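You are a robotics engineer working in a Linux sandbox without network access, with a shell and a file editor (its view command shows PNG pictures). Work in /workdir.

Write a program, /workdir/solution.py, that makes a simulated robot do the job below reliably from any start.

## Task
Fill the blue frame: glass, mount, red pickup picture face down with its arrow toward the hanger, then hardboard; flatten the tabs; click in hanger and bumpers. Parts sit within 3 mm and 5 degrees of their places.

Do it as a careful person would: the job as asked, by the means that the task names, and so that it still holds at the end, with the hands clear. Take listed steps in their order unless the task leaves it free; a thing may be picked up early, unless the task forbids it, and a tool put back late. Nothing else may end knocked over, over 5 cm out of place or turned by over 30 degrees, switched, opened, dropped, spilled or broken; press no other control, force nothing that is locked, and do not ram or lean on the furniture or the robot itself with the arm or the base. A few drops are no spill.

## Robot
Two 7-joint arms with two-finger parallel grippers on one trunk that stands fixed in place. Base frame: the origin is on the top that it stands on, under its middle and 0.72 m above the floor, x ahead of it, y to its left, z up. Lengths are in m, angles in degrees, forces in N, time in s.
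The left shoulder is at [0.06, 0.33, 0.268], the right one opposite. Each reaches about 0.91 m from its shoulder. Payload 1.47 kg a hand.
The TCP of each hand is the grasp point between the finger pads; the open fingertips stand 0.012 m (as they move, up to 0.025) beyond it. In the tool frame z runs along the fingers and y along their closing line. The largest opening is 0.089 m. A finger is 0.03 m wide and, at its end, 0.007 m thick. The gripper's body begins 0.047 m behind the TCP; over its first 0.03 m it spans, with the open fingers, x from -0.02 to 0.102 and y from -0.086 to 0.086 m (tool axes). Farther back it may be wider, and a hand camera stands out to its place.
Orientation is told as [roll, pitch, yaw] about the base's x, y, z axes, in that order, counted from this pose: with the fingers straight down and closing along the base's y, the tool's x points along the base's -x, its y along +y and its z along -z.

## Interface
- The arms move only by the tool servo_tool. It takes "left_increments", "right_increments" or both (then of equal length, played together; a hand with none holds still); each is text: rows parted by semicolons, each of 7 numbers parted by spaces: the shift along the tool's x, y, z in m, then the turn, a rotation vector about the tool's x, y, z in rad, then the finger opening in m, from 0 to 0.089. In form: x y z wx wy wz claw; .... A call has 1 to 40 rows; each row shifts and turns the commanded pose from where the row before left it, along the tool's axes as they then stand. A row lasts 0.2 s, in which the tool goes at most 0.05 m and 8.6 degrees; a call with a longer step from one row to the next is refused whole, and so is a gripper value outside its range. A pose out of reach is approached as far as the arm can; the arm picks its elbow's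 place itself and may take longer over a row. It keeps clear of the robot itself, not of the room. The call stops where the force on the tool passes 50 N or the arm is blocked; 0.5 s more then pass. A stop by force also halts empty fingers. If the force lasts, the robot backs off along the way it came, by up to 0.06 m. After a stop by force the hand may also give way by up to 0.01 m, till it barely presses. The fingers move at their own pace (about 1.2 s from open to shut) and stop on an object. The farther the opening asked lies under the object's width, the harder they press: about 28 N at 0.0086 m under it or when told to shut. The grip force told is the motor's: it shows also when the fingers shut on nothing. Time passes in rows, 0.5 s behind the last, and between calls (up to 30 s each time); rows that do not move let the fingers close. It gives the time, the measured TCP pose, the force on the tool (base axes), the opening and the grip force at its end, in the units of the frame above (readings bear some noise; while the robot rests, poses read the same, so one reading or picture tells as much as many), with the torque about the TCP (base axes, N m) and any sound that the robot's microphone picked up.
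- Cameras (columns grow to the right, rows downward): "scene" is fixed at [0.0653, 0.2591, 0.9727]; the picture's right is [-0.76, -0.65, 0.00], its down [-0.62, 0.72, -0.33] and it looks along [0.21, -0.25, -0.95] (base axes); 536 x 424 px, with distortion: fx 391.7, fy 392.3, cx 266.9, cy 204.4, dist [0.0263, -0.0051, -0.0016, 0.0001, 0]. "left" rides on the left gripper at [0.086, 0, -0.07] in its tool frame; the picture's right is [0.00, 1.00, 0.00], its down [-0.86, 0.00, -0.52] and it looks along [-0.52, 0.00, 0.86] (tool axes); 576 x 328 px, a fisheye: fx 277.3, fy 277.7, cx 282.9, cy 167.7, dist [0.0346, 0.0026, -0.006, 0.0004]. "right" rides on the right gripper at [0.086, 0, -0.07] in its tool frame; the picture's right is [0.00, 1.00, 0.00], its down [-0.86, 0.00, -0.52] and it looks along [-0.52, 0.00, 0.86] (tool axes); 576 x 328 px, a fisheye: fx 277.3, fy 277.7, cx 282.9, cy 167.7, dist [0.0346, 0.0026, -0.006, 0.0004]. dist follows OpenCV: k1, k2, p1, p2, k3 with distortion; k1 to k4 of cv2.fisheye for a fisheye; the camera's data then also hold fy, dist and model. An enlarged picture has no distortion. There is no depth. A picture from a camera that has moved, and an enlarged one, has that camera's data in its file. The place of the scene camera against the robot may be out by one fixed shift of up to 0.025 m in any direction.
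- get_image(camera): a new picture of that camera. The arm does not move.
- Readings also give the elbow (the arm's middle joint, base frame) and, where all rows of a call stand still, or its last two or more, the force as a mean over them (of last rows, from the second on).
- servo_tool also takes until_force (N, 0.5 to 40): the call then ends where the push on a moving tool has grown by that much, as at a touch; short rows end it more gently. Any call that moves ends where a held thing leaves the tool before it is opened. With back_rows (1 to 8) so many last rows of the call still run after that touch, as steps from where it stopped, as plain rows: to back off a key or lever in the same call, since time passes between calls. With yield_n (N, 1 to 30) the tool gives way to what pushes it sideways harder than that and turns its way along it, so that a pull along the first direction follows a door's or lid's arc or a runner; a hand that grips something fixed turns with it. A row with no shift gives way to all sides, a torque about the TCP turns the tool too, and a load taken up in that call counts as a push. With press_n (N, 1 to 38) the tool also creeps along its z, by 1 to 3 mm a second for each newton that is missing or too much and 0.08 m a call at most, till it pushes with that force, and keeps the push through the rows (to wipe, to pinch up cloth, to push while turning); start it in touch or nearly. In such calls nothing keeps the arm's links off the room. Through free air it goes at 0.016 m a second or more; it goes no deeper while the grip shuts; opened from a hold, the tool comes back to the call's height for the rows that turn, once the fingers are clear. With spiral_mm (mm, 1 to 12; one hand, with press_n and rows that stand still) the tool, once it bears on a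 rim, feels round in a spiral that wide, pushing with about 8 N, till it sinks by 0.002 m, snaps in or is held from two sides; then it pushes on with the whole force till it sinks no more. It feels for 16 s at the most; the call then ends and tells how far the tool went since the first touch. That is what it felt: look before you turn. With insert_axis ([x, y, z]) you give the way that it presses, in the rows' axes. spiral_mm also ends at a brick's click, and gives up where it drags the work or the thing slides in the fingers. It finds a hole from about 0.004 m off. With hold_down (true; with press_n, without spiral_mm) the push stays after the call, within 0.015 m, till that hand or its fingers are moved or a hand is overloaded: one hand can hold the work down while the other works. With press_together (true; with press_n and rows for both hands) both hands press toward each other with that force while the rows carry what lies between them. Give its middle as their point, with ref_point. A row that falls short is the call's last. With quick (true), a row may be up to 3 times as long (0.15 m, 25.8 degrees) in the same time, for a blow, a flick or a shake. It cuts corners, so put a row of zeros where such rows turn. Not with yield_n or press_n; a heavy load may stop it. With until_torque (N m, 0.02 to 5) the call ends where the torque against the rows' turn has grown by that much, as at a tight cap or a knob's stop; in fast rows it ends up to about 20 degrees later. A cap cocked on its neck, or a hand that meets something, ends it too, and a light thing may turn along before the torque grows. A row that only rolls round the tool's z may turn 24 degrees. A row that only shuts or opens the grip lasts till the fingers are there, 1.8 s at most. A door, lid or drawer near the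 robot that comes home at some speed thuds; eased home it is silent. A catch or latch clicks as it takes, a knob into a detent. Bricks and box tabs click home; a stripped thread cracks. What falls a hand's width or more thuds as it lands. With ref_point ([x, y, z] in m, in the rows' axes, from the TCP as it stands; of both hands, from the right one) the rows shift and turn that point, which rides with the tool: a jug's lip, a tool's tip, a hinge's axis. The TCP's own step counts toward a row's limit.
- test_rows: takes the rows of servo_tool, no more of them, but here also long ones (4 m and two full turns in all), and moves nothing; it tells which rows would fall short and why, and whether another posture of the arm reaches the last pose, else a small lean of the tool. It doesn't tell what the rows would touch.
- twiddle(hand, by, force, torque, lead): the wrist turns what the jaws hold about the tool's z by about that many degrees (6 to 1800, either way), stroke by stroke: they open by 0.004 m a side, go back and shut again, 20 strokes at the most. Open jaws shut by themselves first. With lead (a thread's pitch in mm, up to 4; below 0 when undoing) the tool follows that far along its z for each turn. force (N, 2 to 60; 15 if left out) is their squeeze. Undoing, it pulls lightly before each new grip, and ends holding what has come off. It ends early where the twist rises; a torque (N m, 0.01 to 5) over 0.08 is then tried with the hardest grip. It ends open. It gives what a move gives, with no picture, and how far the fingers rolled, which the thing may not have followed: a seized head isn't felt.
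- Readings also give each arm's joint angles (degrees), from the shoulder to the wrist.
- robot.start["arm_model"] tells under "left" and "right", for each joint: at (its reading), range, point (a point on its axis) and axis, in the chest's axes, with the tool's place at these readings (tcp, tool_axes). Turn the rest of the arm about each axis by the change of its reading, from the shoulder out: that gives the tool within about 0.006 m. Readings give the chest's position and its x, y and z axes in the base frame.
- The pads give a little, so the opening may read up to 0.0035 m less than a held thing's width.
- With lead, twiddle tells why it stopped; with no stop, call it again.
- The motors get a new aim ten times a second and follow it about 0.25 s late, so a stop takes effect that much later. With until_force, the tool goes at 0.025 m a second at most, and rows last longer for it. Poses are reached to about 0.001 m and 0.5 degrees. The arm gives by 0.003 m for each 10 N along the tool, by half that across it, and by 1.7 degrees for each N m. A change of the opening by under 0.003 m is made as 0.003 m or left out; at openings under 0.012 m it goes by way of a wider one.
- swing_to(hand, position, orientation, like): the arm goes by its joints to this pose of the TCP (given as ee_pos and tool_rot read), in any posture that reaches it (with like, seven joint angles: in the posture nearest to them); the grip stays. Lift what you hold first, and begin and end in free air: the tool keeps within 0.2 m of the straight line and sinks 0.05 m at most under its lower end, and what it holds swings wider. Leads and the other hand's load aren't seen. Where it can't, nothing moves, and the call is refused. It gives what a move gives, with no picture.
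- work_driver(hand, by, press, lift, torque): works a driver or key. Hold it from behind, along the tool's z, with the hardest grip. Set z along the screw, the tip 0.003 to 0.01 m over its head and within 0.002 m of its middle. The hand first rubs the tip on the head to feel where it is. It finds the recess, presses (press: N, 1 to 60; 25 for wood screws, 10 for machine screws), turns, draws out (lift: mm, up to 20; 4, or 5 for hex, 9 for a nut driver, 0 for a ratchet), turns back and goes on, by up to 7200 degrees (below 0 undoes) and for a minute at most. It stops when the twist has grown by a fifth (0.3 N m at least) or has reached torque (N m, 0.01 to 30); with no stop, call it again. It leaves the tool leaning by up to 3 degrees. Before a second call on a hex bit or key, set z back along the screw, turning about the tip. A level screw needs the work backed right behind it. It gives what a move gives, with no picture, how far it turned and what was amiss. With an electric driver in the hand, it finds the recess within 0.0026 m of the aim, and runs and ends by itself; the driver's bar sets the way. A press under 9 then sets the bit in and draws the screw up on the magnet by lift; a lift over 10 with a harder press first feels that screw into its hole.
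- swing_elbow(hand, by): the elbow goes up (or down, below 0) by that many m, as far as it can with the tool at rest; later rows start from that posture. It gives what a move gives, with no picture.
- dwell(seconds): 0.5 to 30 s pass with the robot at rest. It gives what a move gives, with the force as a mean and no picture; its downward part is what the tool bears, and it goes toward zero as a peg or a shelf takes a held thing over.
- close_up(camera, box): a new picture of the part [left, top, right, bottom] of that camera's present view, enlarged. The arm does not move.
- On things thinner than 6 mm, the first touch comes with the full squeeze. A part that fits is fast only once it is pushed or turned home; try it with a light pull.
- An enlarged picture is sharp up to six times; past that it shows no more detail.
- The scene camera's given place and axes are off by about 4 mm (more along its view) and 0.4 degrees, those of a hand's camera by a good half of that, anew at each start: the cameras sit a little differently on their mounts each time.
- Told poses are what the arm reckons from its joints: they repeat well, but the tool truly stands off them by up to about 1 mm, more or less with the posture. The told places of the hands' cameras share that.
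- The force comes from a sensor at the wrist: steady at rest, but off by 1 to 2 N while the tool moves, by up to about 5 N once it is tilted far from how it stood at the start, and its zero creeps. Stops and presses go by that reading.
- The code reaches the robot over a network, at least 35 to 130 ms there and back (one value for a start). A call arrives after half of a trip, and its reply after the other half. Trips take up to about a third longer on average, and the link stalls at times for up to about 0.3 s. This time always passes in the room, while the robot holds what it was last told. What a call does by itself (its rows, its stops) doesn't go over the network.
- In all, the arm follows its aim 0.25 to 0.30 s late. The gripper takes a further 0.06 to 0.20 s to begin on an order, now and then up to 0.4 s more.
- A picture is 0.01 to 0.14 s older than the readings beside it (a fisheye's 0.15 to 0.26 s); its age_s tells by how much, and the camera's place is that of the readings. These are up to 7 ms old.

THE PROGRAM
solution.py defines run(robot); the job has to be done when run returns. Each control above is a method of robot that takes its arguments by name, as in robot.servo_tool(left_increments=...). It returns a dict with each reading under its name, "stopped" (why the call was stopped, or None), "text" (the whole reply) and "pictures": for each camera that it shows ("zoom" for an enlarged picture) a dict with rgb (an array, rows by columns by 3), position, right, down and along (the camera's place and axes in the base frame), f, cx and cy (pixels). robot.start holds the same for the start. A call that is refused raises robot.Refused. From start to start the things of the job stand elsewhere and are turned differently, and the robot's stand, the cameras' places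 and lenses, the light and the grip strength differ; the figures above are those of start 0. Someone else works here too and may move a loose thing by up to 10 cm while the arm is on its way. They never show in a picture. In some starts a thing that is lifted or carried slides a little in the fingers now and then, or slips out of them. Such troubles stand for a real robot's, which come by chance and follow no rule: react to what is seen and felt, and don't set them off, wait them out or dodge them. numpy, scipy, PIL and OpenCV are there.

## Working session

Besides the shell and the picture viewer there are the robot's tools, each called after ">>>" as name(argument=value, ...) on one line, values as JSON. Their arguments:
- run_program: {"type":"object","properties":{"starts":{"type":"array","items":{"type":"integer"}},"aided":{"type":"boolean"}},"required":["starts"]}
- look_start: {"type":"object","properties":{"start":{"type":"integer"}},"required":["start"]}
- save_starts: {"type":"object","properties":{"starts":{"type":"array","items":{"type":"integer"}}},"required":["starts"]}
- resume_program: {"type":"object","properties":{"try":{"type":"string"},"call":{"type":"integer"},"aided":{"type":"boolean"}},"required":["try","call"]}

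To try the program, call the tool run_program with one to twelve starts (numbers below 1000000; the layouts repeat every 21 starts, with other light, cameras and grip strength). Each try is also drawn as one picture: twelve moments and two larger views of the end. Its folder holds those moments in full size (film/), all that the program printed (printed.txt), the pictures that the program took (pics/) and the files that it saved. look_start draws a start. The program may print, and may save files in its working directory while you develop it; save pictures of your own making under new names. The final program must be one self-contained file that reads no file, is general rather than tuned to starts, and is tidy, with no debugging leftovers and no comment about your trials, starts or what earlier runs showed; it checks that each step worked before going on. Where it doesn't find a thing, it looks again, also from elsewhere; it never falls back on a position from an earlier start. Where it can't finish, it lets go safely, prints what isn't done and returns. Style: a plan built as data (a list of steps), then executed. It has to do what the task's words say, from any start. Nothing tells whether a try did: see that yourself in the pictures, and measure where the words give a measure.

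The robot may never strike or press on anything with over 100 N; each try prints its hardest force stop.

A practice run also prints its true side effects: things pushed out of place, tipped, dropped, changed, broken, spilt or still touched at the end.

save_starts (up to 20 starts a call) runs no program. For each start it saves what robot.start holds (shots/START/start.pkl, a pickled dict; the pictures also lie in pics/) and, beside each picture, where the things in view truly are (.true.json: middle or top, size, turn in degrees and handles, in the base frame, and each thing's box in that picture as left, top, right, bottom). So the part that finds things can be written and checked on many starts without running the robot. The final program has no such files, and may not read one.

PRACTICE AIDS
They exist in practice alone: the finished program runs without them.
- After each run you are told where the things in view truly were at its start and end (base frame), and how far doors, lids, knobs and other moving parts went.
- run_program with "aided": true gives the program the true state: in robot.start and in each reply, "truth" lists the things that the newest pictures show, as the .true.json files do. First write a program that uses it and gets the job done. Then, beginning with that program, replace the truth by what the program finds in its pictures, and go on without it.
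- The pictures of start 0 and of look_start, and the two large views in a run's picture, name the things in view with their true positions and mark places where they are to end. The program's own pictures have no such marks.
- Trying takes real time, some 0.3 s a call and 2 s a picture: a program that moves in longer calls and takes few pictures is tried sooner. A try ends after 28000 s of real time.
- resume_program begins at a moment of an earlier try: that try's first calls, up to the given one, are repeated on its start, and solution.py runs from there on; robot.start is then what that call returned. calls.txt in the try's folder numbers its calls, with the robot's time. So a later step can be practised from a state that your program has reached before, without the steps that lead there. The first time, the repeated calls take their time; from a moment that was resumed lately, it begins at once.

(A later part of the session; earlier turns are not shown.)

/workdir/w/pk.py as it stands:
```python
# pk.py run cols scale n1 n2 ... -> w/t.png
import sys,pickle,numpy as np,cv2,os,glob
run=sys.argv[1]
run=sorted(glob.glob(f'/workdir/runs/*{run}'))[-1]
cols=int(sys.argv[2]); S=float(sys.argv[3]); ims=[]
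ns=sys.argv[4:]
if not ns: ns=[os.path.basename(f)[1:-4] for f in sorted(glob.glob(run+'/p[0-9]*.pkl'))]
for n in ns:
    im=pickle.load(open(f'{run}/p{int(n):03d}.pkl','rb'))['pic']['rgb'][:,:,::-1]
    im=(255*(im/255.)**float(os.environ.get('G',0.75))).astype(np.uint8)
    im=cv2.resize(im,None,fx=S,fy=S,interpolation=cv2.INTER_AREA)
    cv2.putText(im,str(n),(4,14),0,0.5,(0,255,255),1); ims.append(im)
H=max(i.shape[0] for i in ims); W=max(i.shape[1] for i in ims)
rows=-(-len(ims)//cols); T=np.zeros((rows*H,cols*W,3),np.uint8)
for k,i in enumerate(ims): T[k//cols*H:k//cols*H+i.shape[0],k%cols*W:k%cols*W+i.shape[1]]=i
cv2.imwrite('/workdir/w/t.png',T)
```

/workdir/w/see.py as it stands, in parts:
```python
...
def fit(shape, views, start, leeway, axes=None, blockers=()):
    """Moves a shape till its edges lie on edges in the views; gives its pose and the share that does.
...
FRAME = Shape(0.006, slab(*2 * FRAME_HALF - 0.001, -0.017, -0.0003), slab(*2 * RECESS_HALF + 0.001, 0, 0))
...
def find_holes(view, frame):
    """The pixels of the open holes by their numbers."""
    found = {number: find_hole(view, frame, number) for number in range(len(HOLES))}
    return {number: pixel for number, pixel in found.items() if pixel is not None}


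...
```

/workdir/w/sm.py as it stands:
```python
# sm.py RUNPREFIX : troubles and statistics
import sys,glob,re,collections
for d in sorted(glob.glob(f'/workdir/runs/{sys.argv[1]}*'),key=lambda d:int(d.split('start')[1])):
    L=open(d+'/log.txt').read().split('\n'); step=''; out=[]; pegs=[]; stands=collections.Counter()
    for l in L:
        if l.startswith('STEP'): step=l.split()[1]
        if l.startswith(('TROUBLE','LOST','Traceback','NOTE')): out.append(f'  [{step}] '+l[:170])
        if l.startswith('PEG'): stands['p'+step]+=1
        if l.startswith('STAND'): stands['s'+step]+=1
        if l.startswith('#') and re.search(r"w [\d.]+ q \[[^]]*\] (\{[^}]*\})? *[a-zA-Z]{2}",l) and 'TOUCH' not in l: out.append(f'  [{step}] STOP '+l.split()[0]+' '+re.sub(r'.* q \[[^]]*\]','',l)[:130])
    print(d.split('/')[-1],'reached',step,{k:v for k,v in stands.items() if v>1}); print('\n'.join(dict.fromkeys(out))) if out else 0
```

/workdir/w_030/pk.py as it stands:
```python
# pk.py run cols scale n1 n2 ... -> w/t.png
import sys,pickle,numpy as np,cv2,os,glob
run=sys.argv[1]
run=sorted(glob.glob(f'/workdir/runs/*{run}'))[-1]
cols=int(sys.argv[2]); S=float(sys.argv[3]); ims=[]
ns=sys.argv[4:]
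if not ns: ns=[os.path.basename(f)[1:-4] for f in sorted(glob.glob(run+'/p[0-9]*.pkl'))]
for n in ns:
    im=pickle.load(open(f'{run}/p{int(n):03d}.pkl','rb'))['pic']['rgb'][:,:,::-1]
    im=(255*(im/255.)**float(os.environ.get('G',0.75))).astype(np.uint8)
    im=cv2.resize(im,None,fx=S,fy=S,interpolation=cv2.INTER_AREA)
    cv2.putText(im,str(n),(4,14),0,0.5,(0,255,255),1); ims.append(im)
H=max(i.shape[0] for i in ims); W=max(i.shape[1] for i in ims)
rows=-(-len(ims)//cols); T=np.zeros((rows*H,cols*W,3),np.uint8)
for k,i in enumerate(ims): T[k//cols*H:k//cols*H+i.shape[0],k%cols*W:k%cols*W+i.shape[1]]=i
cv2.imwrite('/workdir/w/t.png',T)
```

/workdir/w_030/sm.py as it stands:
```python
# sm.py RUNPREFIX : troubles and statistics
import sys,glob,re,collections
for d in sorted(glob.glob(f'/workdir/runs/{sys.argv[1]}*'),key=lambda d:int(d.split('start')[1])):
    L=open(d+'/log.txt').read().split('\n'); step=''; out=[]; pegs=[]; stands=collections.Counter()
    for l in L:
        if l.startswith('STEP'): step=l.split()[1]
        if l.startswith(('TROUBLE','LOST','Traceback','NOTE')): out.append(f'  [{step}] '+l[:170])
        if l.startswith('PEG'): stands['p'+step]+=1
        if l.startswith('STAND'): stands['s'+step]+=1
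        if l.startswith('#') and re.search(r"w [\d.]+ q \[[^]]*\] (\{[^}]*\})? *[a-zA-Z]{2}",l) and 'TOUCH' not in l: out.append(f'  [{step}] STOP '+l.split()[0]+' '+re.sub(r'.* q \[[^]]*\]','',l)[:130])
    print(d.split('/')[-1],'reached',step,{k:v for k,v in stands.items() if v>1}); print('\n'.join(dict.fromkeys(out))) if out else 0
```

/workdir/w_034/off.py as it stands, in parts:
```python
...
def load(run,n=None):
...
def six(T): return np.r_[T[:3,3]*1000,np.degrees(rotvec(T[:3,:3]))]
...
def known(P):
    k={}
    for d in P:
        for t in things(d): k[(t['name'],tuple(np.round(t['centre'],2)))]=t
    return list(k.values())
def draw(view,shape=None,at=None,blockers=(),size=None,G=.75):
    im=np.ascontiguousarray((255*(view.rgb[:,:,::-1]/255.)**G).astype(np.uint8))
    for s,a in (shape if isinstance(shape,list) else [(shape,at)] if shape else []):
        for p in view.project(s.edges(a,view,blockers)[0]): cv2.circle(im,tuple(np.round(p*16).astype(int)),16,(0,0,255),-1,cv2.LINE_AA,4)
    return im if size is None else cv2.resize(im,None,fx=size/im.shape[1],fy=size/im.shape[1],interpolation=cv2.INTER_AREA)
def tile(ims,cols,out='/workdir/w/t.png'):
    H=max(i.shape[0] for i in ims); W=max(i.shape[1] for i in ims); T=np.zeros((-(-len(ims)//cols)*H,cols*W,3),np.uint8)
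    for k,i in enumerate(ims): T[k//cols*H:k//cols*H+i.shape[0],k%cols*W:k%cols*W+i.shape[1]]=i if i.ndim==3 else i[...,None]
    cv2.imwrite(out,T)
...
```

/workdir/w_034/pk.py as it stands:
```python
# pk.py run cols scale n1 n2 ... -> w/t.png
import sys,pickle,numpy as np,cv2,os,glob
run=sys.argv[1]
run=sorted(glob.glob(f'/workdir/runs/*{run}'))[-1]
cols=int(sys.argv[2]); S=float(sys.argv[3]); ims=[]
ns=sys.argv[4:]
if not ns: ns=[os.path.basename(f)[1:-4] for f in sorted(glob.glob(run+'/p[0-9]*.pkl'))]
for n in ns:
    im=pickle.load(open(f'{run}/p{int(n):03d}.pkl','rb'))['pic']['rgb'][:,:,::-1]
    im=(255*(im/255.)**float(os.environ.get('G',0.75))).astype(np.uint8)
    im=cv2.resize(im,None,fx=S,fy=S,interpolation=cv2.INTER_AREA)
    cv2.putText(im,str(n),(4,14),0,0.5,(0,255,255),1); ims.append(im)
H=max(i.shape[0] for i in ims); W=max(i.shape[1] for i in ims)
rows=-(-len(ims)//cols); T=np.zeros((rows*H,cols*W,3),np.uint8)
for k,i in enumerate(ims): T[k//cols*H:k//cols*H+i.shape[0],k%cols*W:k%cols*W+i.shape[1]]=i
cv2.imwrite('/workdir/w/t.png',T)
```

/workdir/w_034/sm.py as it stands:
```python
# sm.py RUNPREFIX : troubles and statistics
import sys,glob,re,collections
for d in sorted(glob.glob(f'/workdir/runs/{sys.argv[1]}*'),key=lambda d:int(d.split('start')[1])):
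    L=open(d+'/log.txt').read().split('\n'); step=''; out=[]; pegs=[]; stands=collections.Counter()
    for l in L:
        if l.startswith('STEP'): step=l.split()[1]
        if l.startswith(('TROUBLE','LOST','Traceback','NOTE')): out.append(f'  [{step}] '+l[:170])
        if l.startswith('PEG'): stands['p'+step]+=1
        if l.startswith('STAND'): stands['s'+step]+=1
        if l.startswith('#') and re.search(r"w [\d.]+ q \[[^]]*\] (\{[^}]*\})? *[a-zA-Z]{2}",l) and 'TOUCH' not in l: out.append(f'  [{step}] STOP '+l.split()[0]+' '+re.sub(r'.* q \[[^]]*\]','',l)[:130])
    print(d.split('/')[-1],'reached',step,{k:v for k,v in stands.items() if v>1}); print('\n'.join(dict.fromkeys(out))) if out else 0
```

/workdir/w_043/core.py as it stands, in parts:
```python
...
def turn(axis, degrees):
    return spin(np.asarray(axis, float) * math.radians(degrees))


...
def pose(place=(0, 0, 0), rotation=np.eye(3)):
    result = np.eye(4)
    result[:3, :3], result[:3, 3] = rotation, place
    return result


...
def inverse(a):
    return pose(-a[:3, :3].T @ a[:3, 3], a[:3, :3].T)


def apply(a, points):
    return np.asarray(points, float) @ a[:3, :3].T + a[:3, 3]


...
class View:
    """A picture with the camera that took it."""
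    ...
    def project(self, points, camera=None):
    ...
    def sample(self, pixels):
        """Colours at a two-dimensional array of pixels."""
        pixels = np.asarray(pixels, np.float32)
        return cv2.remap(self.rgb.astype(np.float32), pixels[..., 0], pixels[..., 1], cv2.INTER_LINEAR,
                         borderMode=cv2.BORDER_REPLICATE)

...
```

>>> run_program(starts=[142,145,138,126,143,129,136,127,139,144], aided=true)

```text
start 142: the program ran to its end; ended at 173 s after 96 calls; force stops 0; side effects: none; picture: runs/046_start142/film.png
truly, at the start (base frame, m): blue frame middle [0.295, 0.01, 0.011], turned 90.0 degrees; glass pane middle [0.332, 0.285, 0.069], turned 90.0 degrees; window mount middle [0.294, 0.285, 0.069], turned 90.0 degrees; red pickup picture middle [0.256, 0.285, 0.069], turned 90.0 degrees; small hardboard back middle [0.218, 0.285, 0.069], turned 90.0 degrees; wall bumper middle [0.385, -0.16, 0.008], turned -167.0 degrees; wall bumper middle [0.222, -0.266, 0.008], turned 142.0 degrees; wall bumper middle [0.396, 0.181, 0.008], turned 170.0 degrees; wall bumper middle [0.214, -0.203, 0.008], turned 68.0 degrees; brass hanger middle [0.421, 0.003, 0.006], turned -104.0 degrees; right steel tab middle [0.295, 0.103, 0.026], turned to 100.0 degrees (shut 0.0, open 100.0); left steel tab middle [0.295, -0.083, 0.026], turned to 100.0 degrees (shut 0.0, open 100.0); far right steel tab middle [0.227, 0.06, 0.026], turned to 100.0 degrees (shut 0.0, open 100.0); far left steel tab middle [0.227, -0.04, 0.026], turned to 100.0 degrees (shut 0.0, open 100.0)
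truly, at the end (base frame, m): blue frame middle [0.295, 0.01, 0.011], turned 90.0 degrees; glass pane middle [0.332, 0.285, 0.069], turned 90.0 degrees; window mount middle [0.294, 0.285, 0.069], turned 90.0 degrees; red pickup picture middle [0.256, 0.285, 0.069], turned 90.0 degrees; small hardboard back middle [0.218, 0.285, 0.069], turned 90.0 degrees; wall bumper middle [0.385, -0.16, 0.008], turned -167.0 degrees; wall bumper middle [0.222, -0.266, 0.008], turned 142.0 degrees; wall bumper middle [0.396, 0.181, 0.008], turned 170.0 degrees; wall bumper middle [0.214, -0.203, 0.008], turned 68.0 degrees; brass hanger middle [0.421, 0.003, 0.006], turned -104.0 degrees; scrap tray middle [0.29, -0.5, 0.013], turned 90.0 degrees; right steel tab middle [0.295, 0.103, 0.026], turned to 100.0 degrees (shut 0.0, open 100.0); near right steel tab middle [0.363, 0.06, 0.026], turned to 100.0 degrees (shut 0.0, open 100.0); left steel tab middle [0.295, -0.083, 0.026], turned to 100.0 degrees (shut 0.0, open 100.0)
truly, parts that move: right steel tab turns from 0 (shut) to 100 (open) degrees: 100 at the start, 100 to 100 on the way, 100 at the end; left steel tab turns from 0 (shut) to 100 (open) degrees: 100 at the start, 100 to 100 on the way, 100 at the end; far right steel tab turns from 0 (shut) to 100 (open) degrees: 100 at the start, 100 to 100 on the way, 100 at the end; far left steel tab turns from 0 (shut) to 100 (open) degrees: 100 at the start, 100 to 100 on the way, 100 at the end; near right steel tab turns from 0 (shut) to 100 (open) degrees: 100 at the start, 100 to 100 on the way, 100 at the end; near left steel tab turns from 0 (shut) to 100 (open) degrees: 100 at the start, 100 to 100 on the way, 100 at the end
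FAILED measure the right camera too few of the frame's holes show

start 145: the program ran to its end; ended at 880 s after 568 calls; force stops 0; side effects: none; picture: runs/046_start145/film.png
truly, at the start (base frame, m): blue frame middle [0.26, 0.056, 0.011], turned 3.0 degrees; glass pane middle [0.332, 0.285, 0.069], turned 90.0 degrees; window mount middle [0.294, 0.285, 0.069], turned 90.0 degrees; red pickup picture middle [0.256, 0.285, 0.069], turned 90.0 degrees; small hardboard back middle [0.218, 0.285, 0.069], turned 90.0 degrees; wall bumper middle [0.297, -0.142, 0.008], turned 12.0 degrees; wall bumper middle [0.287, -0.337, 0.008], turned 87.0 degrees; wall bumper middle [0.413, -0.155, 0.008], turned -22.0 degrees; wall bumper middle [0.412, -0.28, 0.008], turned 132.0 degrees; brass hanger middle [0.206, -0.301, 0.006], turned 19.0 degrees; far right steel tab middle [0.306, 0.126, 0.026], turned to 100.0 degrees (shut 0.0, open 100.0); near right steel tab middle [0.313, -0.009, 0.026], turned to 100.0 degrees (shut 0.0, open 100.0); far left steel tab middle [0.207, 0.122, 0.026], turned to 100.0 degrees (shut 0.0, open 100.0); near left steel tab middle [0.213, -0.014, 0.026], turned to 100.0 degrees (shut 0.0, open 100.0); left steel tab middle [0.167, 0.052, 0.026], turned to 100.0 degrees (shut 0.0, open 100.0)
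truly, at the end (base frame, m): blue frame middle [0.262, 0.06, 0.011], turned 2.0 degrees; glass pane middle [0.263, 0.06, 0.011], turned 2.0 degrees; window mount middle [0.262, 0.06, 0.013], turned 2.0 degrees; red pickup picture middle [0.262, 0.06, 0.014], turned 2.0 degrees; small hardboard back middle [0.261, 0.06, 0.016], turned 2.0 degrees; wall bumper middle [0.164, -0.02, 0.022], turned 29.0 degrees; wall bumper middle [0.366, -0.012, 0.022], turned 89.0 degrees; wall bumper middle [0.36, 0.14, 0.022], turned -21.0 degrees; wall bumper middle [0.158, 0.132, 0.022], turned 133.0 degrees; brass hanger middle [0.265, -0.017, 0.022], turned 2.0 degrees; scrap tray middle [0.29, -0.5, 0.013], turned 90.0 degrees
truly, parts that move: far right steel tab turns from 0 (shut) to 100 (open) degrees: 100 at the start, -0 to 100 on the way, -0 at the end; near right steel tab turns from 0 (shut) to 100 (open) degrees: 100 at the start, -0 to 100 on the way, -0 at the end; far left steel tab turns from 0 (shut) to 100 (open) degrees: 100 at the start, -0 to 100 on the way, -0 at the end; near left steel tab turns from 0 (shut) to 100 (open) degrees: 100 at the start, -0 to 100 on the way, -0 at the end; left steel tab turns from 0 (shut) to 100 (open) degrees: 100 at the start, -0 to 100 on the way, -0 at the end; right steel tab turns from 0 (shut) to 100 (open) degrees: 100 at the start, -0 to 100 on the way, -0 at the end

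start 138: the program ran to its end; ended at 587 s after 346 calls; force stops 0; side effects: none; picture: runs/046_start138/film.png
truly, at the start (base frame, m): blue frame middle [0.296, 0.083, 0.011], turned 0.0 degrees; glass pane middle [0.332, 0.285, 0.069], turned 90.0 degrees; window mount middle [0.294, 0.285, 0.069], turned 90.0 degrees; red pickup picture middle [0.256, 0.285, 0.069], turned 90.0 degrees; small hardboard back middle [0.218, 0.285, 0.069], turned 90.0 degrees; wall bumper middle [0.13, 0.026, 0.008], turned -102.0 degrees; wall bumper middle [0.308, -0.325, 0.008], turned 93.0 degrees; wall bumper middle [0.14, -0.012, 0.008], turned 52.0 degrees; wall bumper middle [0.192, -0.217, 0.008], turned 1.0 degrees; brass hanger middle [0.371, -0.173, 0.006], turned 149.0 degrees; near right steel tab middle [0.346, 0.015, 0.026], turned to 100.0 degrees (shut 0.0, open 100.0); far right steel tab middle [0.345, 0.151, 0.026], turned to 100.0 degrees (shut 0.0, open 100.0); near left steel tab middle [0.246, 0.015, 0.026], turned to 100.0 degrees (shut 0.0, open 100.0); far left steel tab middle [0.245, 0.151, 0.026], turned to 100.0 degrees (shut 0.0, open 100.0); left steel tab middle [0.203, 0.083, 0.026], turned to 100.0 degrees (shut 0.0, open 100.0)
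truly, at the end (base frame, m): blue frame middle [0.296, 0.084, 0.011], turned 0.0 degrees; glass pane middle [0.295, 0.084, 0.011], turned 0.0 degrees; window mount middle [0.295, 0.084, 0.013], turned 0.0 degrees; red pickup picture middle [0.295, 0.084, 0.014], turned 0.0 degrees; small hardboard back middle [0.297, 0.092, 0.027], turned 5.0 degrees; wall bumper middle [0.13, 0.026, 0.008], turned -102.0 degrees; wall bumper middle [0.308, -0.325, 0.008], turned 93.0 degrees; wall bumper middle [0.14, -0.012, 0.008], turned 52.0 degrees; wall bumper middle [0.192, -0.217, 0.008], turned 1.0 degrees; brass hanger middle [0.371, -0.173, 0.006], turned 149.0 degrees; scrap tray middle [0.29, -0.5, 0.013], turned 90.0 degrees; far left steel tab middle [0.246, 0.151, 0.026], turned to 100.0 degrees (shut 0.0, open 100.0); right steel tab middle [0.389, 0.084, 0.026], turned to 100.0 degrees (shut 0.0, open 100.0)
truly, parts that move: near right steel tab turns from 0 (shut) to 100 (open) degrees: 100 at the start, 100 to 100 on the way, 100 at the end; far right steel tab turns from 0 (shut) to 100 (open) degrees: 100 at the start, 100 to 100 on the way, 100 at the end; near left steel tab turns from 0 (shut) to 100 (open) degrees: 100 at the start, 100 to 100 on the way, 100 at the end; far left steel tab turns from 0 (shut) to 100 (open) degrees: 100 at the start, 100 to 100 on the way, 100 at the end; left steel tab turns from 0 (shut) to 100 (open) degrees: 100 at the start, 100 to 100 on the way, 100 at the end; right steel tab turns from 0 (shut) to 100 (open) degrees: 100 at the start, 100 to 100 on the way, 100 at the end
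FAILED lay in the hardboard the hardboard does not lie flat in the recess

start 126: the program ran to its end; ended at 651 s after 369 calls; force stops 6, the hardest at 65 N; side effects: none; picture: runs/046_start126/film.png
truly, at the start (base frame, m): blue frame middle [0.3, 0.075, 0.011], turned 179.0 degrees; glass pane middle [0.332, 0.285, 0.069], turned 90.0 degrees; window mount middle [0.294, 0.285, 0.069], turned 90.0 degrees; red pickup picture middle [0.256, 0.285, 0.069], turned 90.0 degrees; small hardboard back middle [0.218, 0.285, 0.069], turned 90.0 degrees; wall bumper middle [0.144, -0.129, 0.008], turned -71.0 degrees; wall bumper middle [0.31, -0.357, 0.008], turned 170.0 degrees; wall bumper middle [0.133, -0.286, 0.008], turned 4.0 degrees; wall bumper middle [0.369, -0.196, 0.008], turned 125.0 degrees; brass hanger middle [0.391, -0.161, 0.006], turned -6.0 degrees; near left steel tab middle [0.352, 0.141, 0.026], turned to 100.0 degrees (shut 0.0, open 100.0); left steel tab middle [0.393, 0.073, 0.026], turned to 100.0 degrees (shut 0.0, open 100.0); far left steel tab middle [0.348, 0.006, 0.026], turned to 100.0 degrees (shut 0.0, open 100.0); near right steel tab middle [0.252, 0.144, 0.026], turned to 100.0 degrees (shut 0.0, open 100.0); far right steel tab middle [0.248, 0.008, 0.026], turned to 100.0 degrees (shut 0.0, open 100.0); right steel tab middle [0.207, 0.077, 0.026], turned to 100.0 degrees (shut 0.0, open 100.0)
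truly, at the end (base frame, m): blue frame middle [0.303, 0.077, 0.011], turned 179.0 degrees; glass pane middle [0.303, 0.078, 0.011], turned -1.0 degrees; window mount middle [0.304, 0.076, 0.013], turned -2.0 degrees; red pickup picture middle [0.303, 0.076, 0.014], turned 179.0 degrees; small hardboard back middle [0.303, 0.077, 0.016], turned 179.0 degrees; wall bumper middle [0.144, -0.129, 0.008], turned -71.0 degrees; wall bumper middle [0.31, -0.357, 0.008], turned 170.0 degrees; wall bumper middle [0.133, -0.286, 0.008], turned 4.0 degrees; wall bumper middle [0.369, -0.196, 0.008], turned 125.0 degrees; brass hanger middle [0.391, -0.161, 0.006], turned -6.0 degrees; scrap tray middle [0.29, -0.5, 0.013], turned 90.0 degrees; near left steel tab middle [0.355, 0.144, 0.026], turned to 100.0 degrees (shut 0.0, open 100.0); near right steel tab middle [0.255, 0.146, 0.026], turned to 100.0 degrees (shut 0.0, open 100.0); left steel tab middle [0.396, 0.075, 0.026], turned to 100.0 degrees (shut 0.0, open 100.0)
truly, parts that move: near left steel tab turns from 0 (shut) to 100 (open) degrees: 100 at the start, 100 to 100 on the way, 100 at the end; left steel tab turns from 0 (shut) to 100 (open) degrees: 100 at the start, 100 to 100 on the way, 100 at the end; far left steel tab turns from 0 (shut) to 100 (open) degrees: 100 at the start, 100 to 100 on the way, 100 at the end; near right steel tab turns from 0 (shut) to 100 (open) degrees: 100 at the start, 100 to 100 on the way, 100 at the end; far right steel tab turns from 0 (shut) to 100 (open) degrees: 100 at the start, 100 to 100 on the way, 100 at the end; right steel tab turns from 0 (shut) to 100 (open) degrees: 100 at the start, -0 to 100 on the way, -0 at the end
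FAILED flatten the tabs the left hand pushed too hard

start 143: the program ran to its end; ended at 172 s after 96 calls; force stops 0; side effects: none; picture: runs/046_start143/film.png
truly, at the start (base frame, m): blue frame middle [0.295, 0.01, 0.011], turned 90.0 degrees; glass pane middle [0.332, 0.285, 0.069], turned 90.0 degrees; window mount middle [0.294, 0.285, 0.069], turned 90.0 degrees; red pickup picture middle [0.256, 0.285, 0.069], turned 90.0 degrees; small hardboard back middle [0.218, 0.285, 0.069], turned 90.0 degrees; wall bumper middle [0.213, -0.376, 0.008], turned 101.0 degrees; wall bumper middle [0.189, -0.156, 0.008], turned 7.0 degrees; wall bumper middle [0.268, -0.354, 0.008], turned 39.0 degrees; wall bumper middle [0.081, 0.001, 0.008], turned 94.0 degrees; brass hanger middle [0.12, -0.044, 0.006], turned -173.0 degrees; left steel tab middle [0.295, -0.083, 0.026], turned to 100.0 degrees (shut 0.0, open 100.0); right steel tab middle [0.295, 0.103, 0.026], turned to 100.0 degrees (shut 0.0, open 100.0); far left steel tab middle [0.227, -0.04, 0.026], turned to 100.0 degrees (shut 0.0, open 100.0); far right steel tab middle [0.227, 0.06, 0.026], turned to 100.0 degrees (shut 0.0, open 100.0)
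truly, at the end (base frame, m): blue frame middle [0.295, 0.01, 0.011], turned 90.0 degrees; glass pane middle [0.332, 0.285, 0.069], turned 90.0 degrees; window mount middle [0.294, 0.285, 0.069], turned 90.0 degrees; red pickup picture middle [0.256, 0.285, 0.069], turned 90.0 degrees; small hardboard back middle [0.218, 0.285, 0.069], turned 90.0 degrees; wall bumper middle [0.213, -0.376, 0.008], turned 101.0 degrees; wall bumper middle [0.189, -0.156, 0.008], turned 7.0 degrees; wall bumper middle [0.268, -0.354, 0.008], turned 39.0 degrees; wall bumper middle [0.081, 0.001, 0.008], turned 94.0 degrees; brass hanger middle [0.12, -0.044, 0.006], turned -173.0 degrees; scrap tray middle [0.29, -0.5, 0.013], turned 90.0 degrees; right steel tab middle [0.295, 0.103, 0.026], turned to 100.0 degrees (shut 0.0, open 100.0); left steel tab middle [0.295, -0.083, 0.026], turned to 100.0 degrees (shut 0.0, open 100.0); near right steel tab middle [0.363, 0.06, 0.026], turned to 100.0 degrees (shut 0.0, open 100.0)
truly, parts that move: left steel tab turns from 0 (shut) to 100 (open) degrees: 100 at the start, 100 to 100 on the way, 100 at the end; right steel tab turns from 0 (shut) to 100 (open) degrees: 100 at the start, 100 to 100 on the way, 100 at the end; far left steel tab turns from 0 (shut) to 100 (open) degrees: 100 at the start, 100 to 100 on the way, 100 at the end; far right steel tab turns from 0 (shut) to 100 (open) degrees: 100 at the start, 100 to 100 on the way, 100 at the end; near left steel tab turns from 0 (shut) to 100 (open) degrees: 100 at the start, 100 to 100 on the way, 100 at the end; near right steel tab turns from 0 (shut) to 100 (open) degrees: 100 at the start, 100 to 100 on the way, 100 at the end
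FAILED measure the right camera too few of the frame's holes show

start 129: the program ran to its end; ended at 913 s after 567 calls; force stops 0; side effects: none; picture: runs/046_start129/film.png
truly, at the start (base frame, m): blue frame middle [0.295, 0.01, 0.011], turned 90.0 degrees; glass pane middle [0.332, 0.285, 0.069], turned 90.0 degrees; window mount middle [0.294, 0.285, 0.069], turned 90.0 degrees; red pickup picture middle [0.256, 0.285, 0.069], turned 90.0 degrees; small hardboard back middle [0.218, 0.285, 0.069], turned 90.0 degrees; wall bumper middle [0.18, 0.037, 0.008], turned -172.0 degrees; wall bumper middle [0.424, -0.145, 0.008], turned -40.0 degrees; wall bumper middle [0.379, -0.148, 0.008], turned -78.0 degrees; wall bumper middle [0.292, -0.309, 0.008], turned -168.0 degrees; brass hanger middle [0.127, -0.254, 0.006], turned 106.0 degrees; right steel tab middle [0.295, 0.103, 0.026], turned to 100.0 degrees (shut 0.0, open 100.0); left steel tab middle [0.295, -0.083, 0.026], turned to 100.0 degrees (shut 0.0, open 100.0)
truly, at the end (base frame, m): blue frame middle [0.297, 0.011, 0.011], turned 90.0 degrees; glass pane middle [0.297, 0.011, 0.011], turned 90.0 degrees; window mount middle [0.296, 0.012, 0.013], turned 90.0 degrees; red pickup picture middle [0.296, 0.011, 0.014], turned 90.0 degrees; small hardboard back middle [0.296, 0.011, 0.016], turned 90.0 degrees; wall bumper middle [0.373, -0.09, 0.022], turned -172.0 degrees; wall bumper middle [0.221, -0.09, 0.022], turned -40.0 degrees; wall bumper middle [0.221, 0.112, 0.022], turned -78.0 degrees; wall bumper middle [0.373, 0.112, 0.022], turned -168.0 degrees; brass hanger middle [0.374, 0.011, 0.022], turned -90.0 degrees; scrap tray middle [0.29,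 -0.5, 0.013], turned 90.0 degrees
truly, parts that move: right steel tab turns from 0 (shut) to 100 (open) degrees: 100 at the start, -0 to 100 on the way, -0 at the end; left steel tab turns from 0 (shut) to 100 (open) degrees: 100 at the start, -0 to 100 on the way, -0 at the end; far left steel tab turns from 0 (shut) to 100 (open) degrees: 100 at the start, -0 to 100 on the way, -0 at the end; far right steel tab turns from 0 (shut) to 100 (open) degrees: 100 at the start, -0 to 100 on the way, -0 at the end; near left steel tab turns from 0 (shut) to 100 (open) degrees: 100 at the start, -0 to 100 on the way, -0 at the end; near right steel tab turns from 0 (shut) to 100 (open) degrees: 100 at the start, -0 to 100 on the way, -0 at the end

start 136: the program ran to its end; ended at 948 s after 616 calls; force stops 0; side effects: none; picture: runs/046_start136/film.png
truly, at the start (base frame, m): blue frame middle [0.296, 0.061, 0.011], turned 168.0 degrees; glass pane middle [0.332, 0.285, 0.069], turned 90.0 degrees; window mount middle [0.294, 0.285, 0.069], turned 90.0 degrees; red pickup picture middle [0.256, 0.285, 0.069], turned 90.0 degrees; small hardboard back middle [0.218, 0.285, 0.069], turned 90.0 degrees; wall bumper middle [0.421, -0.176, 0.008], turned 139.0 degrees; wall bumper middle [0.147, -0.102, 0.008], turned 44.0 degrees; wall bumper middle [0.155, -0.144, 0.008], turned -110.0 degrees; wall bumper middle [0.376, -0.327, 0.008], turned 97.0 degrees; brass hanger middle [0.151, -0.242, 0.006], turned 82.0 degrees; near left steel tab middle [0.359, 0.117, 0.026], turned to 100.0 degrees (shut 0.0, open 100.0); near right steel tab middle [0.262, 0.138, 0.026], turned to 100.0 degrees (shut 0.0, open 100.0); left steel tab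 middle [0.386, 0.041, 0.026], turned to 100.0 degrees (shut 0.0, open 100.0); far left steel tab middle [0.33, -0.016, 0.026], turned to 100.0 degrees (shut 0.0, open 100.0); right steel tab middle [0.205, 0.081, 0.026], turned to 100.0 degrees (shut 0.0, open 100.0); far right steel tab middle [0.232, 0.006, 0.026], turned to 100.0 degrees (shut 0.0, open 100.0)
truly, at the end (base frame, m): blue frame middle [0.297, 0.063, 0.011], turned 167.0 degrees; glass pane middle [0.297, 0.064, 0.011], turned -13.0 degrees; window mount middle [0.297, 0.063, 0.013], turned 167.0 degrees; red pickup picture middle [0.297, 0.064, 0.014], turned 167.0 degrees; small hardboard back middle [0.296, 0.064, 0.016], turned 167.0 degrees; wall bumper middle [0.378, -0.034, 0.022], turned 142.0 degrees; wall bumper middle [0.413, 0.114, 0.022], turned 45.0 degrees; wall bumper middle [0.216, 0.161, 0.022], turned -108.0 degrees; wall bumper middle [0.181, 0.013, 0.022], turned 100.0 degrees; brass hanger middle [0.315, 0.138, 0.022], turned 167.0 degrees; scrap tray middle [0.29, -0.5, 0.013], turned 90.0 degrees; near left steel tab middle [0.359, 0.109, 0.019], turned to -0.0 degrees (shut 0.0, open 100.0); near right steel tab middle [0.262, 0.132, 0.019], turned to -0.0 degrees (shut 0.0, open 100.0)
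truly, parts that move: near left steel tab turns from 0 (shut) to 100 (open) degrees: 100 at the start, -0 to 100 on the way, -0 at the end; near right steel tab turns from 0 (shut) to 100 (open) degrees: 100 at the start, -0 to 100 on the way, -0 at the end; left steel tab turns from 0 (shut) to 100 (open) degrees: 100 at the start, -0 to 100 on the way, -0 at the end; far left steel tab turns from 0 (shut) to 100 (open) degrees: 100 at the start, -0 to 100 on the way, -0 at the end; right steel tab turns from 0 (shut) to 100 (open) degrees: 100 at the start, -0 to 100 on the way, -0 at the end; far right steel tab turns from 0 (shut) to 100 (open) degrees: 100 at the start, -0 to 100 on the way, -0 at the end

start 127: the program ran to its end; ended at 856 s after 531 calls; force stops 0; side effects: none; picture: runs/046_start127/film.png
truly, at the start (base frame, m): blue frame middle [0.291, 0.015, 0.011], turned 90.0 degrees; glass pane middle [0.332, 0.285, 0.069], turned 90.0 degrees; window mount middle [0.294, 0.285, 0.069], turned 90.0 degrees; red pickup picture middle [0.256, 0.285, 0.069], turned 90.0 degrees; small hardboard back middle [0.218, 0.285, 0.069], turned 90.0 degrees; wall bumper middle [0.413, -0.022, 0.008], turned -126.0 degrees; wall bumper middle [0.174, -0.276, 0.008], turned 2.0 degrees; wall bumper middle [0.327, -0.33, 0.008], turned -96.0 degrees; wall bumper middle [0.382, -0.18, 0.008], turned -19.0 degrees; brass hanger middle [0.117, 0.066, 0.006], turned 112.0 degrees; right steel tab middle [0.291, 0.108, 0.026], turned to 100.0 degrees (shut 0.0, open 100.0); left steel tab middle [0.292, -0.078, 0.026], turned to 100.0 degrees (shut 0.0, open 100.0); far left steel tab middle [0.224, -0.036, 0.026], turned to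 100.0 degrees (shut 0.0, open 100.0); far right steel tab middle [0.223, 0.064, 0.026], turned to 100.0 degrees (shut 0.0, open 100.0)
truly, at the end (base frame, m): blue frame middle [0.294, 0.017, 0.011], turned 90.0 degrees; glass pane middle [0.295, 0.018, 0.011], turned 90.0 degrees; window mount middle [0.293, 0.018, 0.013], turned 90.0 degrees; red pickup picture middle [0.294, 0.017, 0.014], turned 90.0 degrees; small hardboard back middle [0.293, 0.018, 0.016], turned 90.0 degrees; wall bumper middle [0.219, -0.084, 0.022], turned -126.0 degrees; wall bumper middle [0.371, -0.083, 0.022], turned 2.0 degrees; wall bumper middle [0.37, 0.119, 0.022], turned -96.0 degrees; wall bumper middle [0.218, 0.118, 0.022], turned -18.0 degrees; brass hanger middle [0.371, 0.018, 0.022], turned -90.0 degrees; scrap tray middle [0.29, -0.5, 0.013], turned 90.0 degrees; right steel tab middle [0.294, 0.101, 0.019], turned to -0.0 degrees (shut 0.0, open 100.0); near right steel tab middle [0.353, 0.068, 0.019], turned to -0.0 degrees (shut 0.0, open 100.0)
truly, parts that move: right steel tab turns from 0 (shut) to 100 (open) degrees: 100 at the start, -0 to 100 on the way, -0 at the end; left steel tab turns from 0 (shut) to 100 (open) degrees: 100 at the start, -0 to 100 on the way, -0 at the end; far left steel tab turns from 0 (shut) to 100 (open) degrees: 100 at the start, -0 to 100 on the way, -0 at the end; far right steel tab turns from 0 (shut) to 100 (open) degrees: 100 at the start, -0 to 100 on the way, -0 at the end; near left steel tab turns from 0 (shut) to 100 (open) degrees: 100 at the start, -0 to 100 on the way, -0 at the end; near right steel tab turns from 0 (shut) to 100 (open) degrees: 100 at the start, -0 to 100 on the way, -0 at the end

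start 139: the program ran to its end; ended at 834 s after 549 calls; force stops 0; side effects: none; picture: runs/046_start139/film.png
truly, at the start (base frame, m): blue frame middle [0.287, 0.002, 0.011], turned 136.0 degrees; glass pane middle [0.332, 0.285, 0.069], turned 90.0 degrees; window mount middle [0.294, 0.285, 0.069], turned 90.0 degrees; red pickup picture middle [0.256, 0.285, 0.069], turned 90.0 degrees; small hardboard back middle [0.218, 0.285, 0.069], turned 90.0 degrees; wall bumper middle [0.399, -0.201, 0.008], turned -52.0 degrees; wall bumper middle [0.266, -0.328, 0.008], turned -168.0 degrees; wall bumper middle [0.229, -0.322, 0.008], turned -172.0 degrees; wall bumper middle [0.378, -0.303, 0.008], turned 126.0 degrees; brass hanger middle [0.39, -0.266, 0.006], turned -179.0 degrees; near right steel tab middle [0.298, 0.086, 0.026], turned to 100.0 degrees (shut 0.0, open 100.0); left steel tab middle [0.354, -0.062, 0.026], turned to 100.0 degrees (shut 0.0, open 100.0); far left steel tab middle [0.276, -0.082, 0.026], turned to 100.0 degrees (shut 0.0, open 100.0); right steel tab middle [0.22, 0.066, 0.026], turned to 100.0 degrees (shut 0.0, open 100.0); far right steel tab middle [0.204, -0.012, 0.026], turned to 100.0 degrees (shut 0.0, open 100.0)
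truly, at the end (base frame, m): blue frame middle [0.289, 0.0, 0.011], turned 136.0 degrees; glass pane middle [0.289, 0.0, 0.011], turned 136.0 degrees; window mount middle [0.288, 0.0, 0.013], turned 136.0 degrees; red pickup picture middle [0.288, 0.0, 0.014], turned 137.0 degrees; small hardboard back middle [0.288, 0.0, 0.016], turned 136.0 degrees; wall bumper middle [0.164, 0.015, 0.022], turned -81.0 degrees; wall bumper middle [0.415, -0.014, 0.022], turned -167.0 degrees; wall bumper middle [0.268, 0.125, 0.022], turned -171.0 degrees; wall bumper middle [0.31, -0.124, 0.022], turned 128.0 degrees; brass hanger middle [0.342, 0.056, 0.022], turned 137.0 degrees; scrap tray middle [0.29, -0.5, 0.013], turned 90.0 degrees
truly, parts that move: near right steel tab turns from 0 (shut) to 100 (open) degrees: 100 at the start, -0 to 100 on the way, -0 at the end; left steel tab turns from 0 (shut) to 100 (open) degrees: 100 at the start, -0 to 100 on the way, -0 at the end; far left steel tab turns from 0 (shut) to 100 (open) degrees: 100 at the start, -0 to 100 on the way, -0 at the end; right steel tab turns from 0 (shut) to 100 (open) degrees: 100 at the start, -0 to 100 on the way, -0 at the end; far right steel tab turns from 0 (shut) to 100 (open) degrees: 100 at the start, -0 to 100 on the way, -0 at the end; near left steel tab turns from 0 (shut) to 100 (open) degrees: 100 at the start, -0 to 100 on the way, -0 at the end

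start 144: the program ran to its end; ended at 865 s after 547 calls; force stops 0; side effects: none; picture: runs/046_start144/film.png
truly, at the start (base frame, m): blue frame middle [0.289, 0.059, 0.011], turned -91.0 degrees; glass pane middle [0.332, 0.285, 0.069], turned 90.0 degrees; window mount middle [0.294, 0.285, 0.069], turned 90.0 degrees; red pickup picture middle [0.256, 0.285, 0.069], turned 90.0 degrees; small hardboard back middle [0.218, 0.285, 0.069], turned 90.0 degrees; wall bumper middle [0.299, -0.304, 0.008], turned -19.0 degrees; wall bumper middle [0.434, -0.079, 0.008], turned 81.0 degrees; wall bumper middle [0.13, -0.142, 0.008], turned 79.0 degrees; wall bumper middle [0.095, 0.0, 0.008], turned 28.0 degrees; brass hanger middle [0.405, -0.19, 0.006], turned -179.0 degrees; right steel tab middle [0.287, -0.034, 0.026], turned to 100.0 degrees (shut 0.0, open 100.0); near right steel tab middle [0.22, 0.011, 0.026], turned to 100.0 degrees (shut 0.0, open 100.0); left steel tab middle [0.292, 0.152, 0.026], turned to 100.0 degrees (shut 0.0, open 100.0); near left steel tab middle [0.223, 0.111, 0.026], turned to 100.0 degrees (shut 0.0, open 100.0)
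truly, at the end (base frame, m): blue frame middle [0.295, 0.061, 0.011], turned -92.0 degrees; glass pane middle [0.296, 0.062, 0.011], turned -92.0 degrees; window mount middle [0.294, 0.061, 0.013], turned -92.0 degrees; red pickup picture middle [0.294, 0.061, 0.014], turned -92.0 degrees; small hardboard back middle [0.294, 0.061, 0.016], turned -92.0 degrees; wall bumper middle [0.367, -0.043, 0.022], turned -21.0 degrees; wall bumper middle [0.374, 0.159, 0.022], turned 79.0 degrees; wall bumper middle [0.222, 0.164, 0.022], turned 78.0 degrees; wall bumper middle [0.215, -0.038, 0.022], turned 27.0 degrees; brass hanger middle [0.218, 0.063, 0.022], turned -92.0 degrees; scrap tray middle [0.29, -0.5, 0.013], turned 90.0 degrees; left steel tab middle [0.298, 0.145, 0.019], turned to -0.0 degrees (shut 0.0, open 100.0); far left steel tab middle [0.355, 0.109, 0.019], turned to -0.0 degrees (shut 0.0, open 100.0)
truly, parts that move: right steel tab turns from 0 (shut) to 100 (open) degrees: 100 at the start, -0 to 100 on the way, -0 at the end; near right steel tab turns from 0 (shut) to 100 (open) degrees: 100 at the start, -0 to 100 on the way, -0 at the end; left steel tab turns from 0 (shut) to 100 (open) degrees: 100 at the start, -0 to 100 on the way, -0 at the end; near left steel tab turns from 0 (shut) to 100 (open) degrees: 100 at the start, -0 to 100 on the way, -0 at the end; far right steel tab turns from 0 (shut) to 100 (open) degrees: 100 at the start, -0 to 100 on the way, -0 at the end; far left steel tab turns from 0 (shut) to 100 (open) degrees: 100 at the start, -0 to 100 on the way, -0 at the end
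```

```bash
cd /workdir; sort -k2,2n w/mem.txt | tail -2; python w/sm.py 046 | cut -c1-200; python w/pk.py 046_start142 4 0.55 1 3 5 7 9 11 13 2>&1 | tail -1; ls runs/046_start142/p0[01]*.pkl runs/046_start143/p0[01]*.pkl | xargs -n1 basename | tr '\n' ' '
```

```text
05:46:28 2186 321:python3.13 321:python3.13 293:python3.13 283:python3.13 283:python3.13 241:python3.13
05:46:23 2187 321:python3.13 284:python3.13 283:python3.13 283:python3.13 277:python3.13 215:python3.13
046_start126 reached 10 {}
  [2] TROUBLE the views of the frame do not agree call 40 ['calibrate', 'require']
  [10] STOP #223   stopped in row 4 (left hand): the force on the tool passed its limit at 58 N (the readings are from after the stop); the command
  [10] TROUBLE the left hand pushed too hard call 223 ['flatten_tabs', 'fold_tab', 'bear_down']
  [10] STOP #249   stopped in row 5 (left hand): the force on the tool passed its limit at 58 N (the readings are from after the stop); the command
  [10] TROUBLE the left hand pushed too hard call 249 ['flatten_tabs', 'fold_tab', 'bear_down']
  [10] STOP #275   stopped in row 5 (left hand): the force on the tool passed its limit at 57 N (the readings are from after the stop); the command
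  [10] TROUBLE the left hand pushed too hard call 275 ['flatten_tabs', 'fold_tab', 'bear_down']
  [10] STOP #301   stopped in row 5 (left hand): the force on the tool passed its limit at 57 N (the readings are from after the stop); the command
  [10] TROUBLE the left hand pushed too hard call 301 ['flatten_tabs', 'fold_tab', 'bear_down']
  [10] STOP #332   stopped in row 6 (left hand): the force on the tool passed its limit at 65 N (the readings are from after the stop); the command
  [10] TROUBLE the left hand pushed too hard call 332 ['flatten_tabs', 'fold_tab', 'bear_down']
  [10] STOP #363   stopped in row 6 (left hand): the force on the tool passed its limit at 64 N (the readings are from after the stop); the command
  [10] TROUBLE the left hand pushed too hard call 363 ['flatten_tabs', 'fold_tab', 'bear_down']
046_start127 reached 16 {}
046_start129 reached 16 {'p13': 2}
046_start136 reached 16 {}
  [11] STOP #345   stopped in row 2 (right hand): the held thing left the tool; the commanded pose is now the measured one 
  [11] TROUBLE the right hand did not get through: stopped in row 2 (right hand): the held thing left the tool; the commanded pose is now the measured one call 345 ['click_in', 
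  [11] TROUBLE no hanger is where one seemed to be call 363 ['click_in', 'fetch_part', 'pick_part']
046_start138 reached 9 {}
  [9] TROUBLE the hardboard does not lie flat in the recess call 204 ['lay_sheet', 'with_either_arm', '<lambda>', 'bed_sheet', 'require']
  [9] TROUBLE the hardboard does not lie flat in the recess call 232 ['lay_sheet', 'with_either_arm', '<lambda>', 'bed_sheet', 'require']
  [9] TROUBLE the hardboard does not lie flat in the recess call 260 ['lay_sheet', 'with_either_arm', '<lambda>', 'bed_sheet', 'require']
  [9] TROUBLE the hardboard does not lie flat in the recess call 288 ['lay_sheet', 'with_either_arm', '<lambda>', 'bed_sheet', 'require']
  [9] TROUBLE the hardboard does not lie flat in the recess call 316 ['lay_sheet', 'with_either_arm', '<lambda>', 'bed_sheet', 'require']
  [9] TROUBLE the hardboard does not lie flat in the recess call 344 ['lay_sheet', 'with_either_arm', '<lambda>', 'bed_sheet', 'require']
046_start139 reached 16 {}
046_start142 reached 1 {}
  [1] TROUBLE too few of the frame's holes show call 15 ['calibrate', 'require']
  [1] TROUBLE too few of the frame's holes show call 31 ['calibrate', 'require']
  [1] TROUBLE too few of the frame's holes show call 47 ['calibrate', 'require']
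  [1] TROUBLE too few of the frame's holes show call 63 ['calibrate', 'require']
  [1] TROUBLE too few of the frame's holes show call 79 ['calibrate', 'require']
  [1] TROUBLE too few of the frame's holes show call 95 ['calibrate', 'require']
046_start143 reached 1 {}
  [1] TROUBLE too few of the frame's holes show call 15 ['calibrate', 'require']
  [1] TROUBLE too few of the frame's holes show call 31 ['calibrate', 'require']
  [1] TROUBLE too few of the frame's holes show call 47 ['calibrate', 'require']
  [1] TROUBLE too few of the frame's holes show call 63 ['calibrate', 'require']
  [1] TROUBLE too few of the frame's holes show call 79 ['calibrate', 'require']
  [1] TROUBLE too few of the frame's holes show call 95 ['calibrate', 'require']
046_start144 reached 16 {}
046_start145 reached 16 {}
FileNotFoundError: [Errno 2] No such file or directory: '/workdir/runs/046_start142/p001.pkl'
p003.pkl p005.pkl p007.pkl p009.pkl p011.pkl p013.pkl p015.pkl p018.pkl p003.pkl p005.pkl p007.pkl p009.pkl p011.pkl p013.pkl p015.pkl p018.pkl 
```

```bash
cd /workdir && cat > w/z7.py <<'E'
exec(open('/workdir/w/off.py').read())
ims=[]
for run in ('046_start142','046_start143'):
    P=load(run,[5,7,9,11,13,15]); v=View(P[0]['pic'])
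    t=[t for t in known(P) if 'blue' in t['name']][0]
    frame=pose([*t['centre'][:2],0.02],turn(Z,t['yaw']))
    for p in P[1:]:
        v=View(p['pic']); at,s=fit(FRAME,[v],frame,(0.006,0.006,0.002,0,0,2))
        hs=[find_holes(v,at@w) for w in (pose(),pose(rotation=turn(Z,180)))]
        print(run,p['n'],round(s,2),six(inverse(frame)@at),[list(h) for h in hs], 'wood',v.sample(v.project(apply(at,[[[0.06,0.077,0],[0.101,0,0],[-0.101,0,0]]]))).round().tolist())
        im=draw(v,FRAME,at,G=1)
        for h in hs:
            for q in h.values(): cv2.circle(im,tuple(np.round(q).astype(int)),9,(0,255,0),1)
        if p['n'] in (7,9,13): ims.append(cv2.resize(im,(440,440),interpolation=cv2.INTER_AREA))
tile(ims,3)
E
python w/z7.py
```

```text
046_start142 7 0.66 [ 0.93  0.05  1.65  0.    0.   -0.33] [[0, 2, 3], [0, 1, 2, 4, 5]] wood [[[38.0, 59.0, 90.0], [38.0, 57.0, 85.0], [42.0, 60.0, 87.0]]]
046_start142 9 0.71 [ 0.26  0.45  2.39  0.    0.   -0.28] [[0, 1, 2, 3], [0, 1, 2, 3, 4, 5]] wood [[[38.0, 59.0, 89.0], [41.0, 59.0, 89.0], [1.0, 2.0, 5.0]]]
046_start142 11 0.72 [-1.08  0.69  0.93  0.    0.   -0.21] [[0, 1, 2, 3], [0, 1, 2, 3, 4, 5]] wood [[[38.0, 56.0, 84.0], [44.0, 58.0, 84.0], [51.0, 66.0, 94.0]]]
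046_start142 13 0.69 [-0.56 -1.12  1.73  0.    0.   -0.38] [[0, 1, 2, 3], [0, 1, 2, 3, 4, 5]] wood [[[30.0, 46.0, 70.0], [32.0, 50.0, 78.0], [37.0, 56.0, 86.0]]]
046_start142 15 0.74 [ 0.32 -0.34  1.47  0.    0.   -0.42] [[0, 1, 2, 3], [0, 1, 2, 3, 4, 5]] wood [[[39.0, 59.0, 89.0], [46.0, 62.0, 90.0], [1.0, 2.0, 4.0]]]
046_start143 7 0.67 [ 4.85 -2.72  4.59  0.    0.    0.03] [[0, 1, 2, 3], [0, 1, 2, 3, 4, 5]] wood [[[41.0, 62.0, 92.0], [38.0, 57.0, 86.0], [43.0, 63.0, 93.0]]]
046_start143 9 0.72 [-1.46 -5.56  5.32  0.    0.    0.02] [[0, 1, 2, 3], [0, 1, 2, 3, 4, 5]] wood [[[38.0, 58.0, 86.0], [42.0, 59.0, 87.0], [0.0, 1.0, 6.0]]]
046_start143 11 0.69 [-4.32  1.13  3.57  0.    0.    0.09] [[0, 1, 2], [0, 2, 3, 4, 5]] wood [[[44.0, 64.0, 95.0], [53.0, 68.0, 95.0], [63.0, 79.0, 108.0]]]
046_start143 13 0.67 [-2.07 -7.42  1.9   0.    0.    0.11] [[0, 1, 2, 3], [0, 1, 2, 3, 4, 5]] wood [[[41.0, 63.0, 95.0], [40.0, 61.0, 94.0], [45.0, 68.0, 103.0]]]
046_start143 15 0.74 [ 5.65 -4.84  3.4   0.    0.    0.14] [[0, 1, 2, 3], [0, 1, 2, 3, 4, 5]] wood [[[38.0, 56.0, 85.0], [47.0, 61.0, 88.0], [1.0, 2.0, 5.0]]]
```

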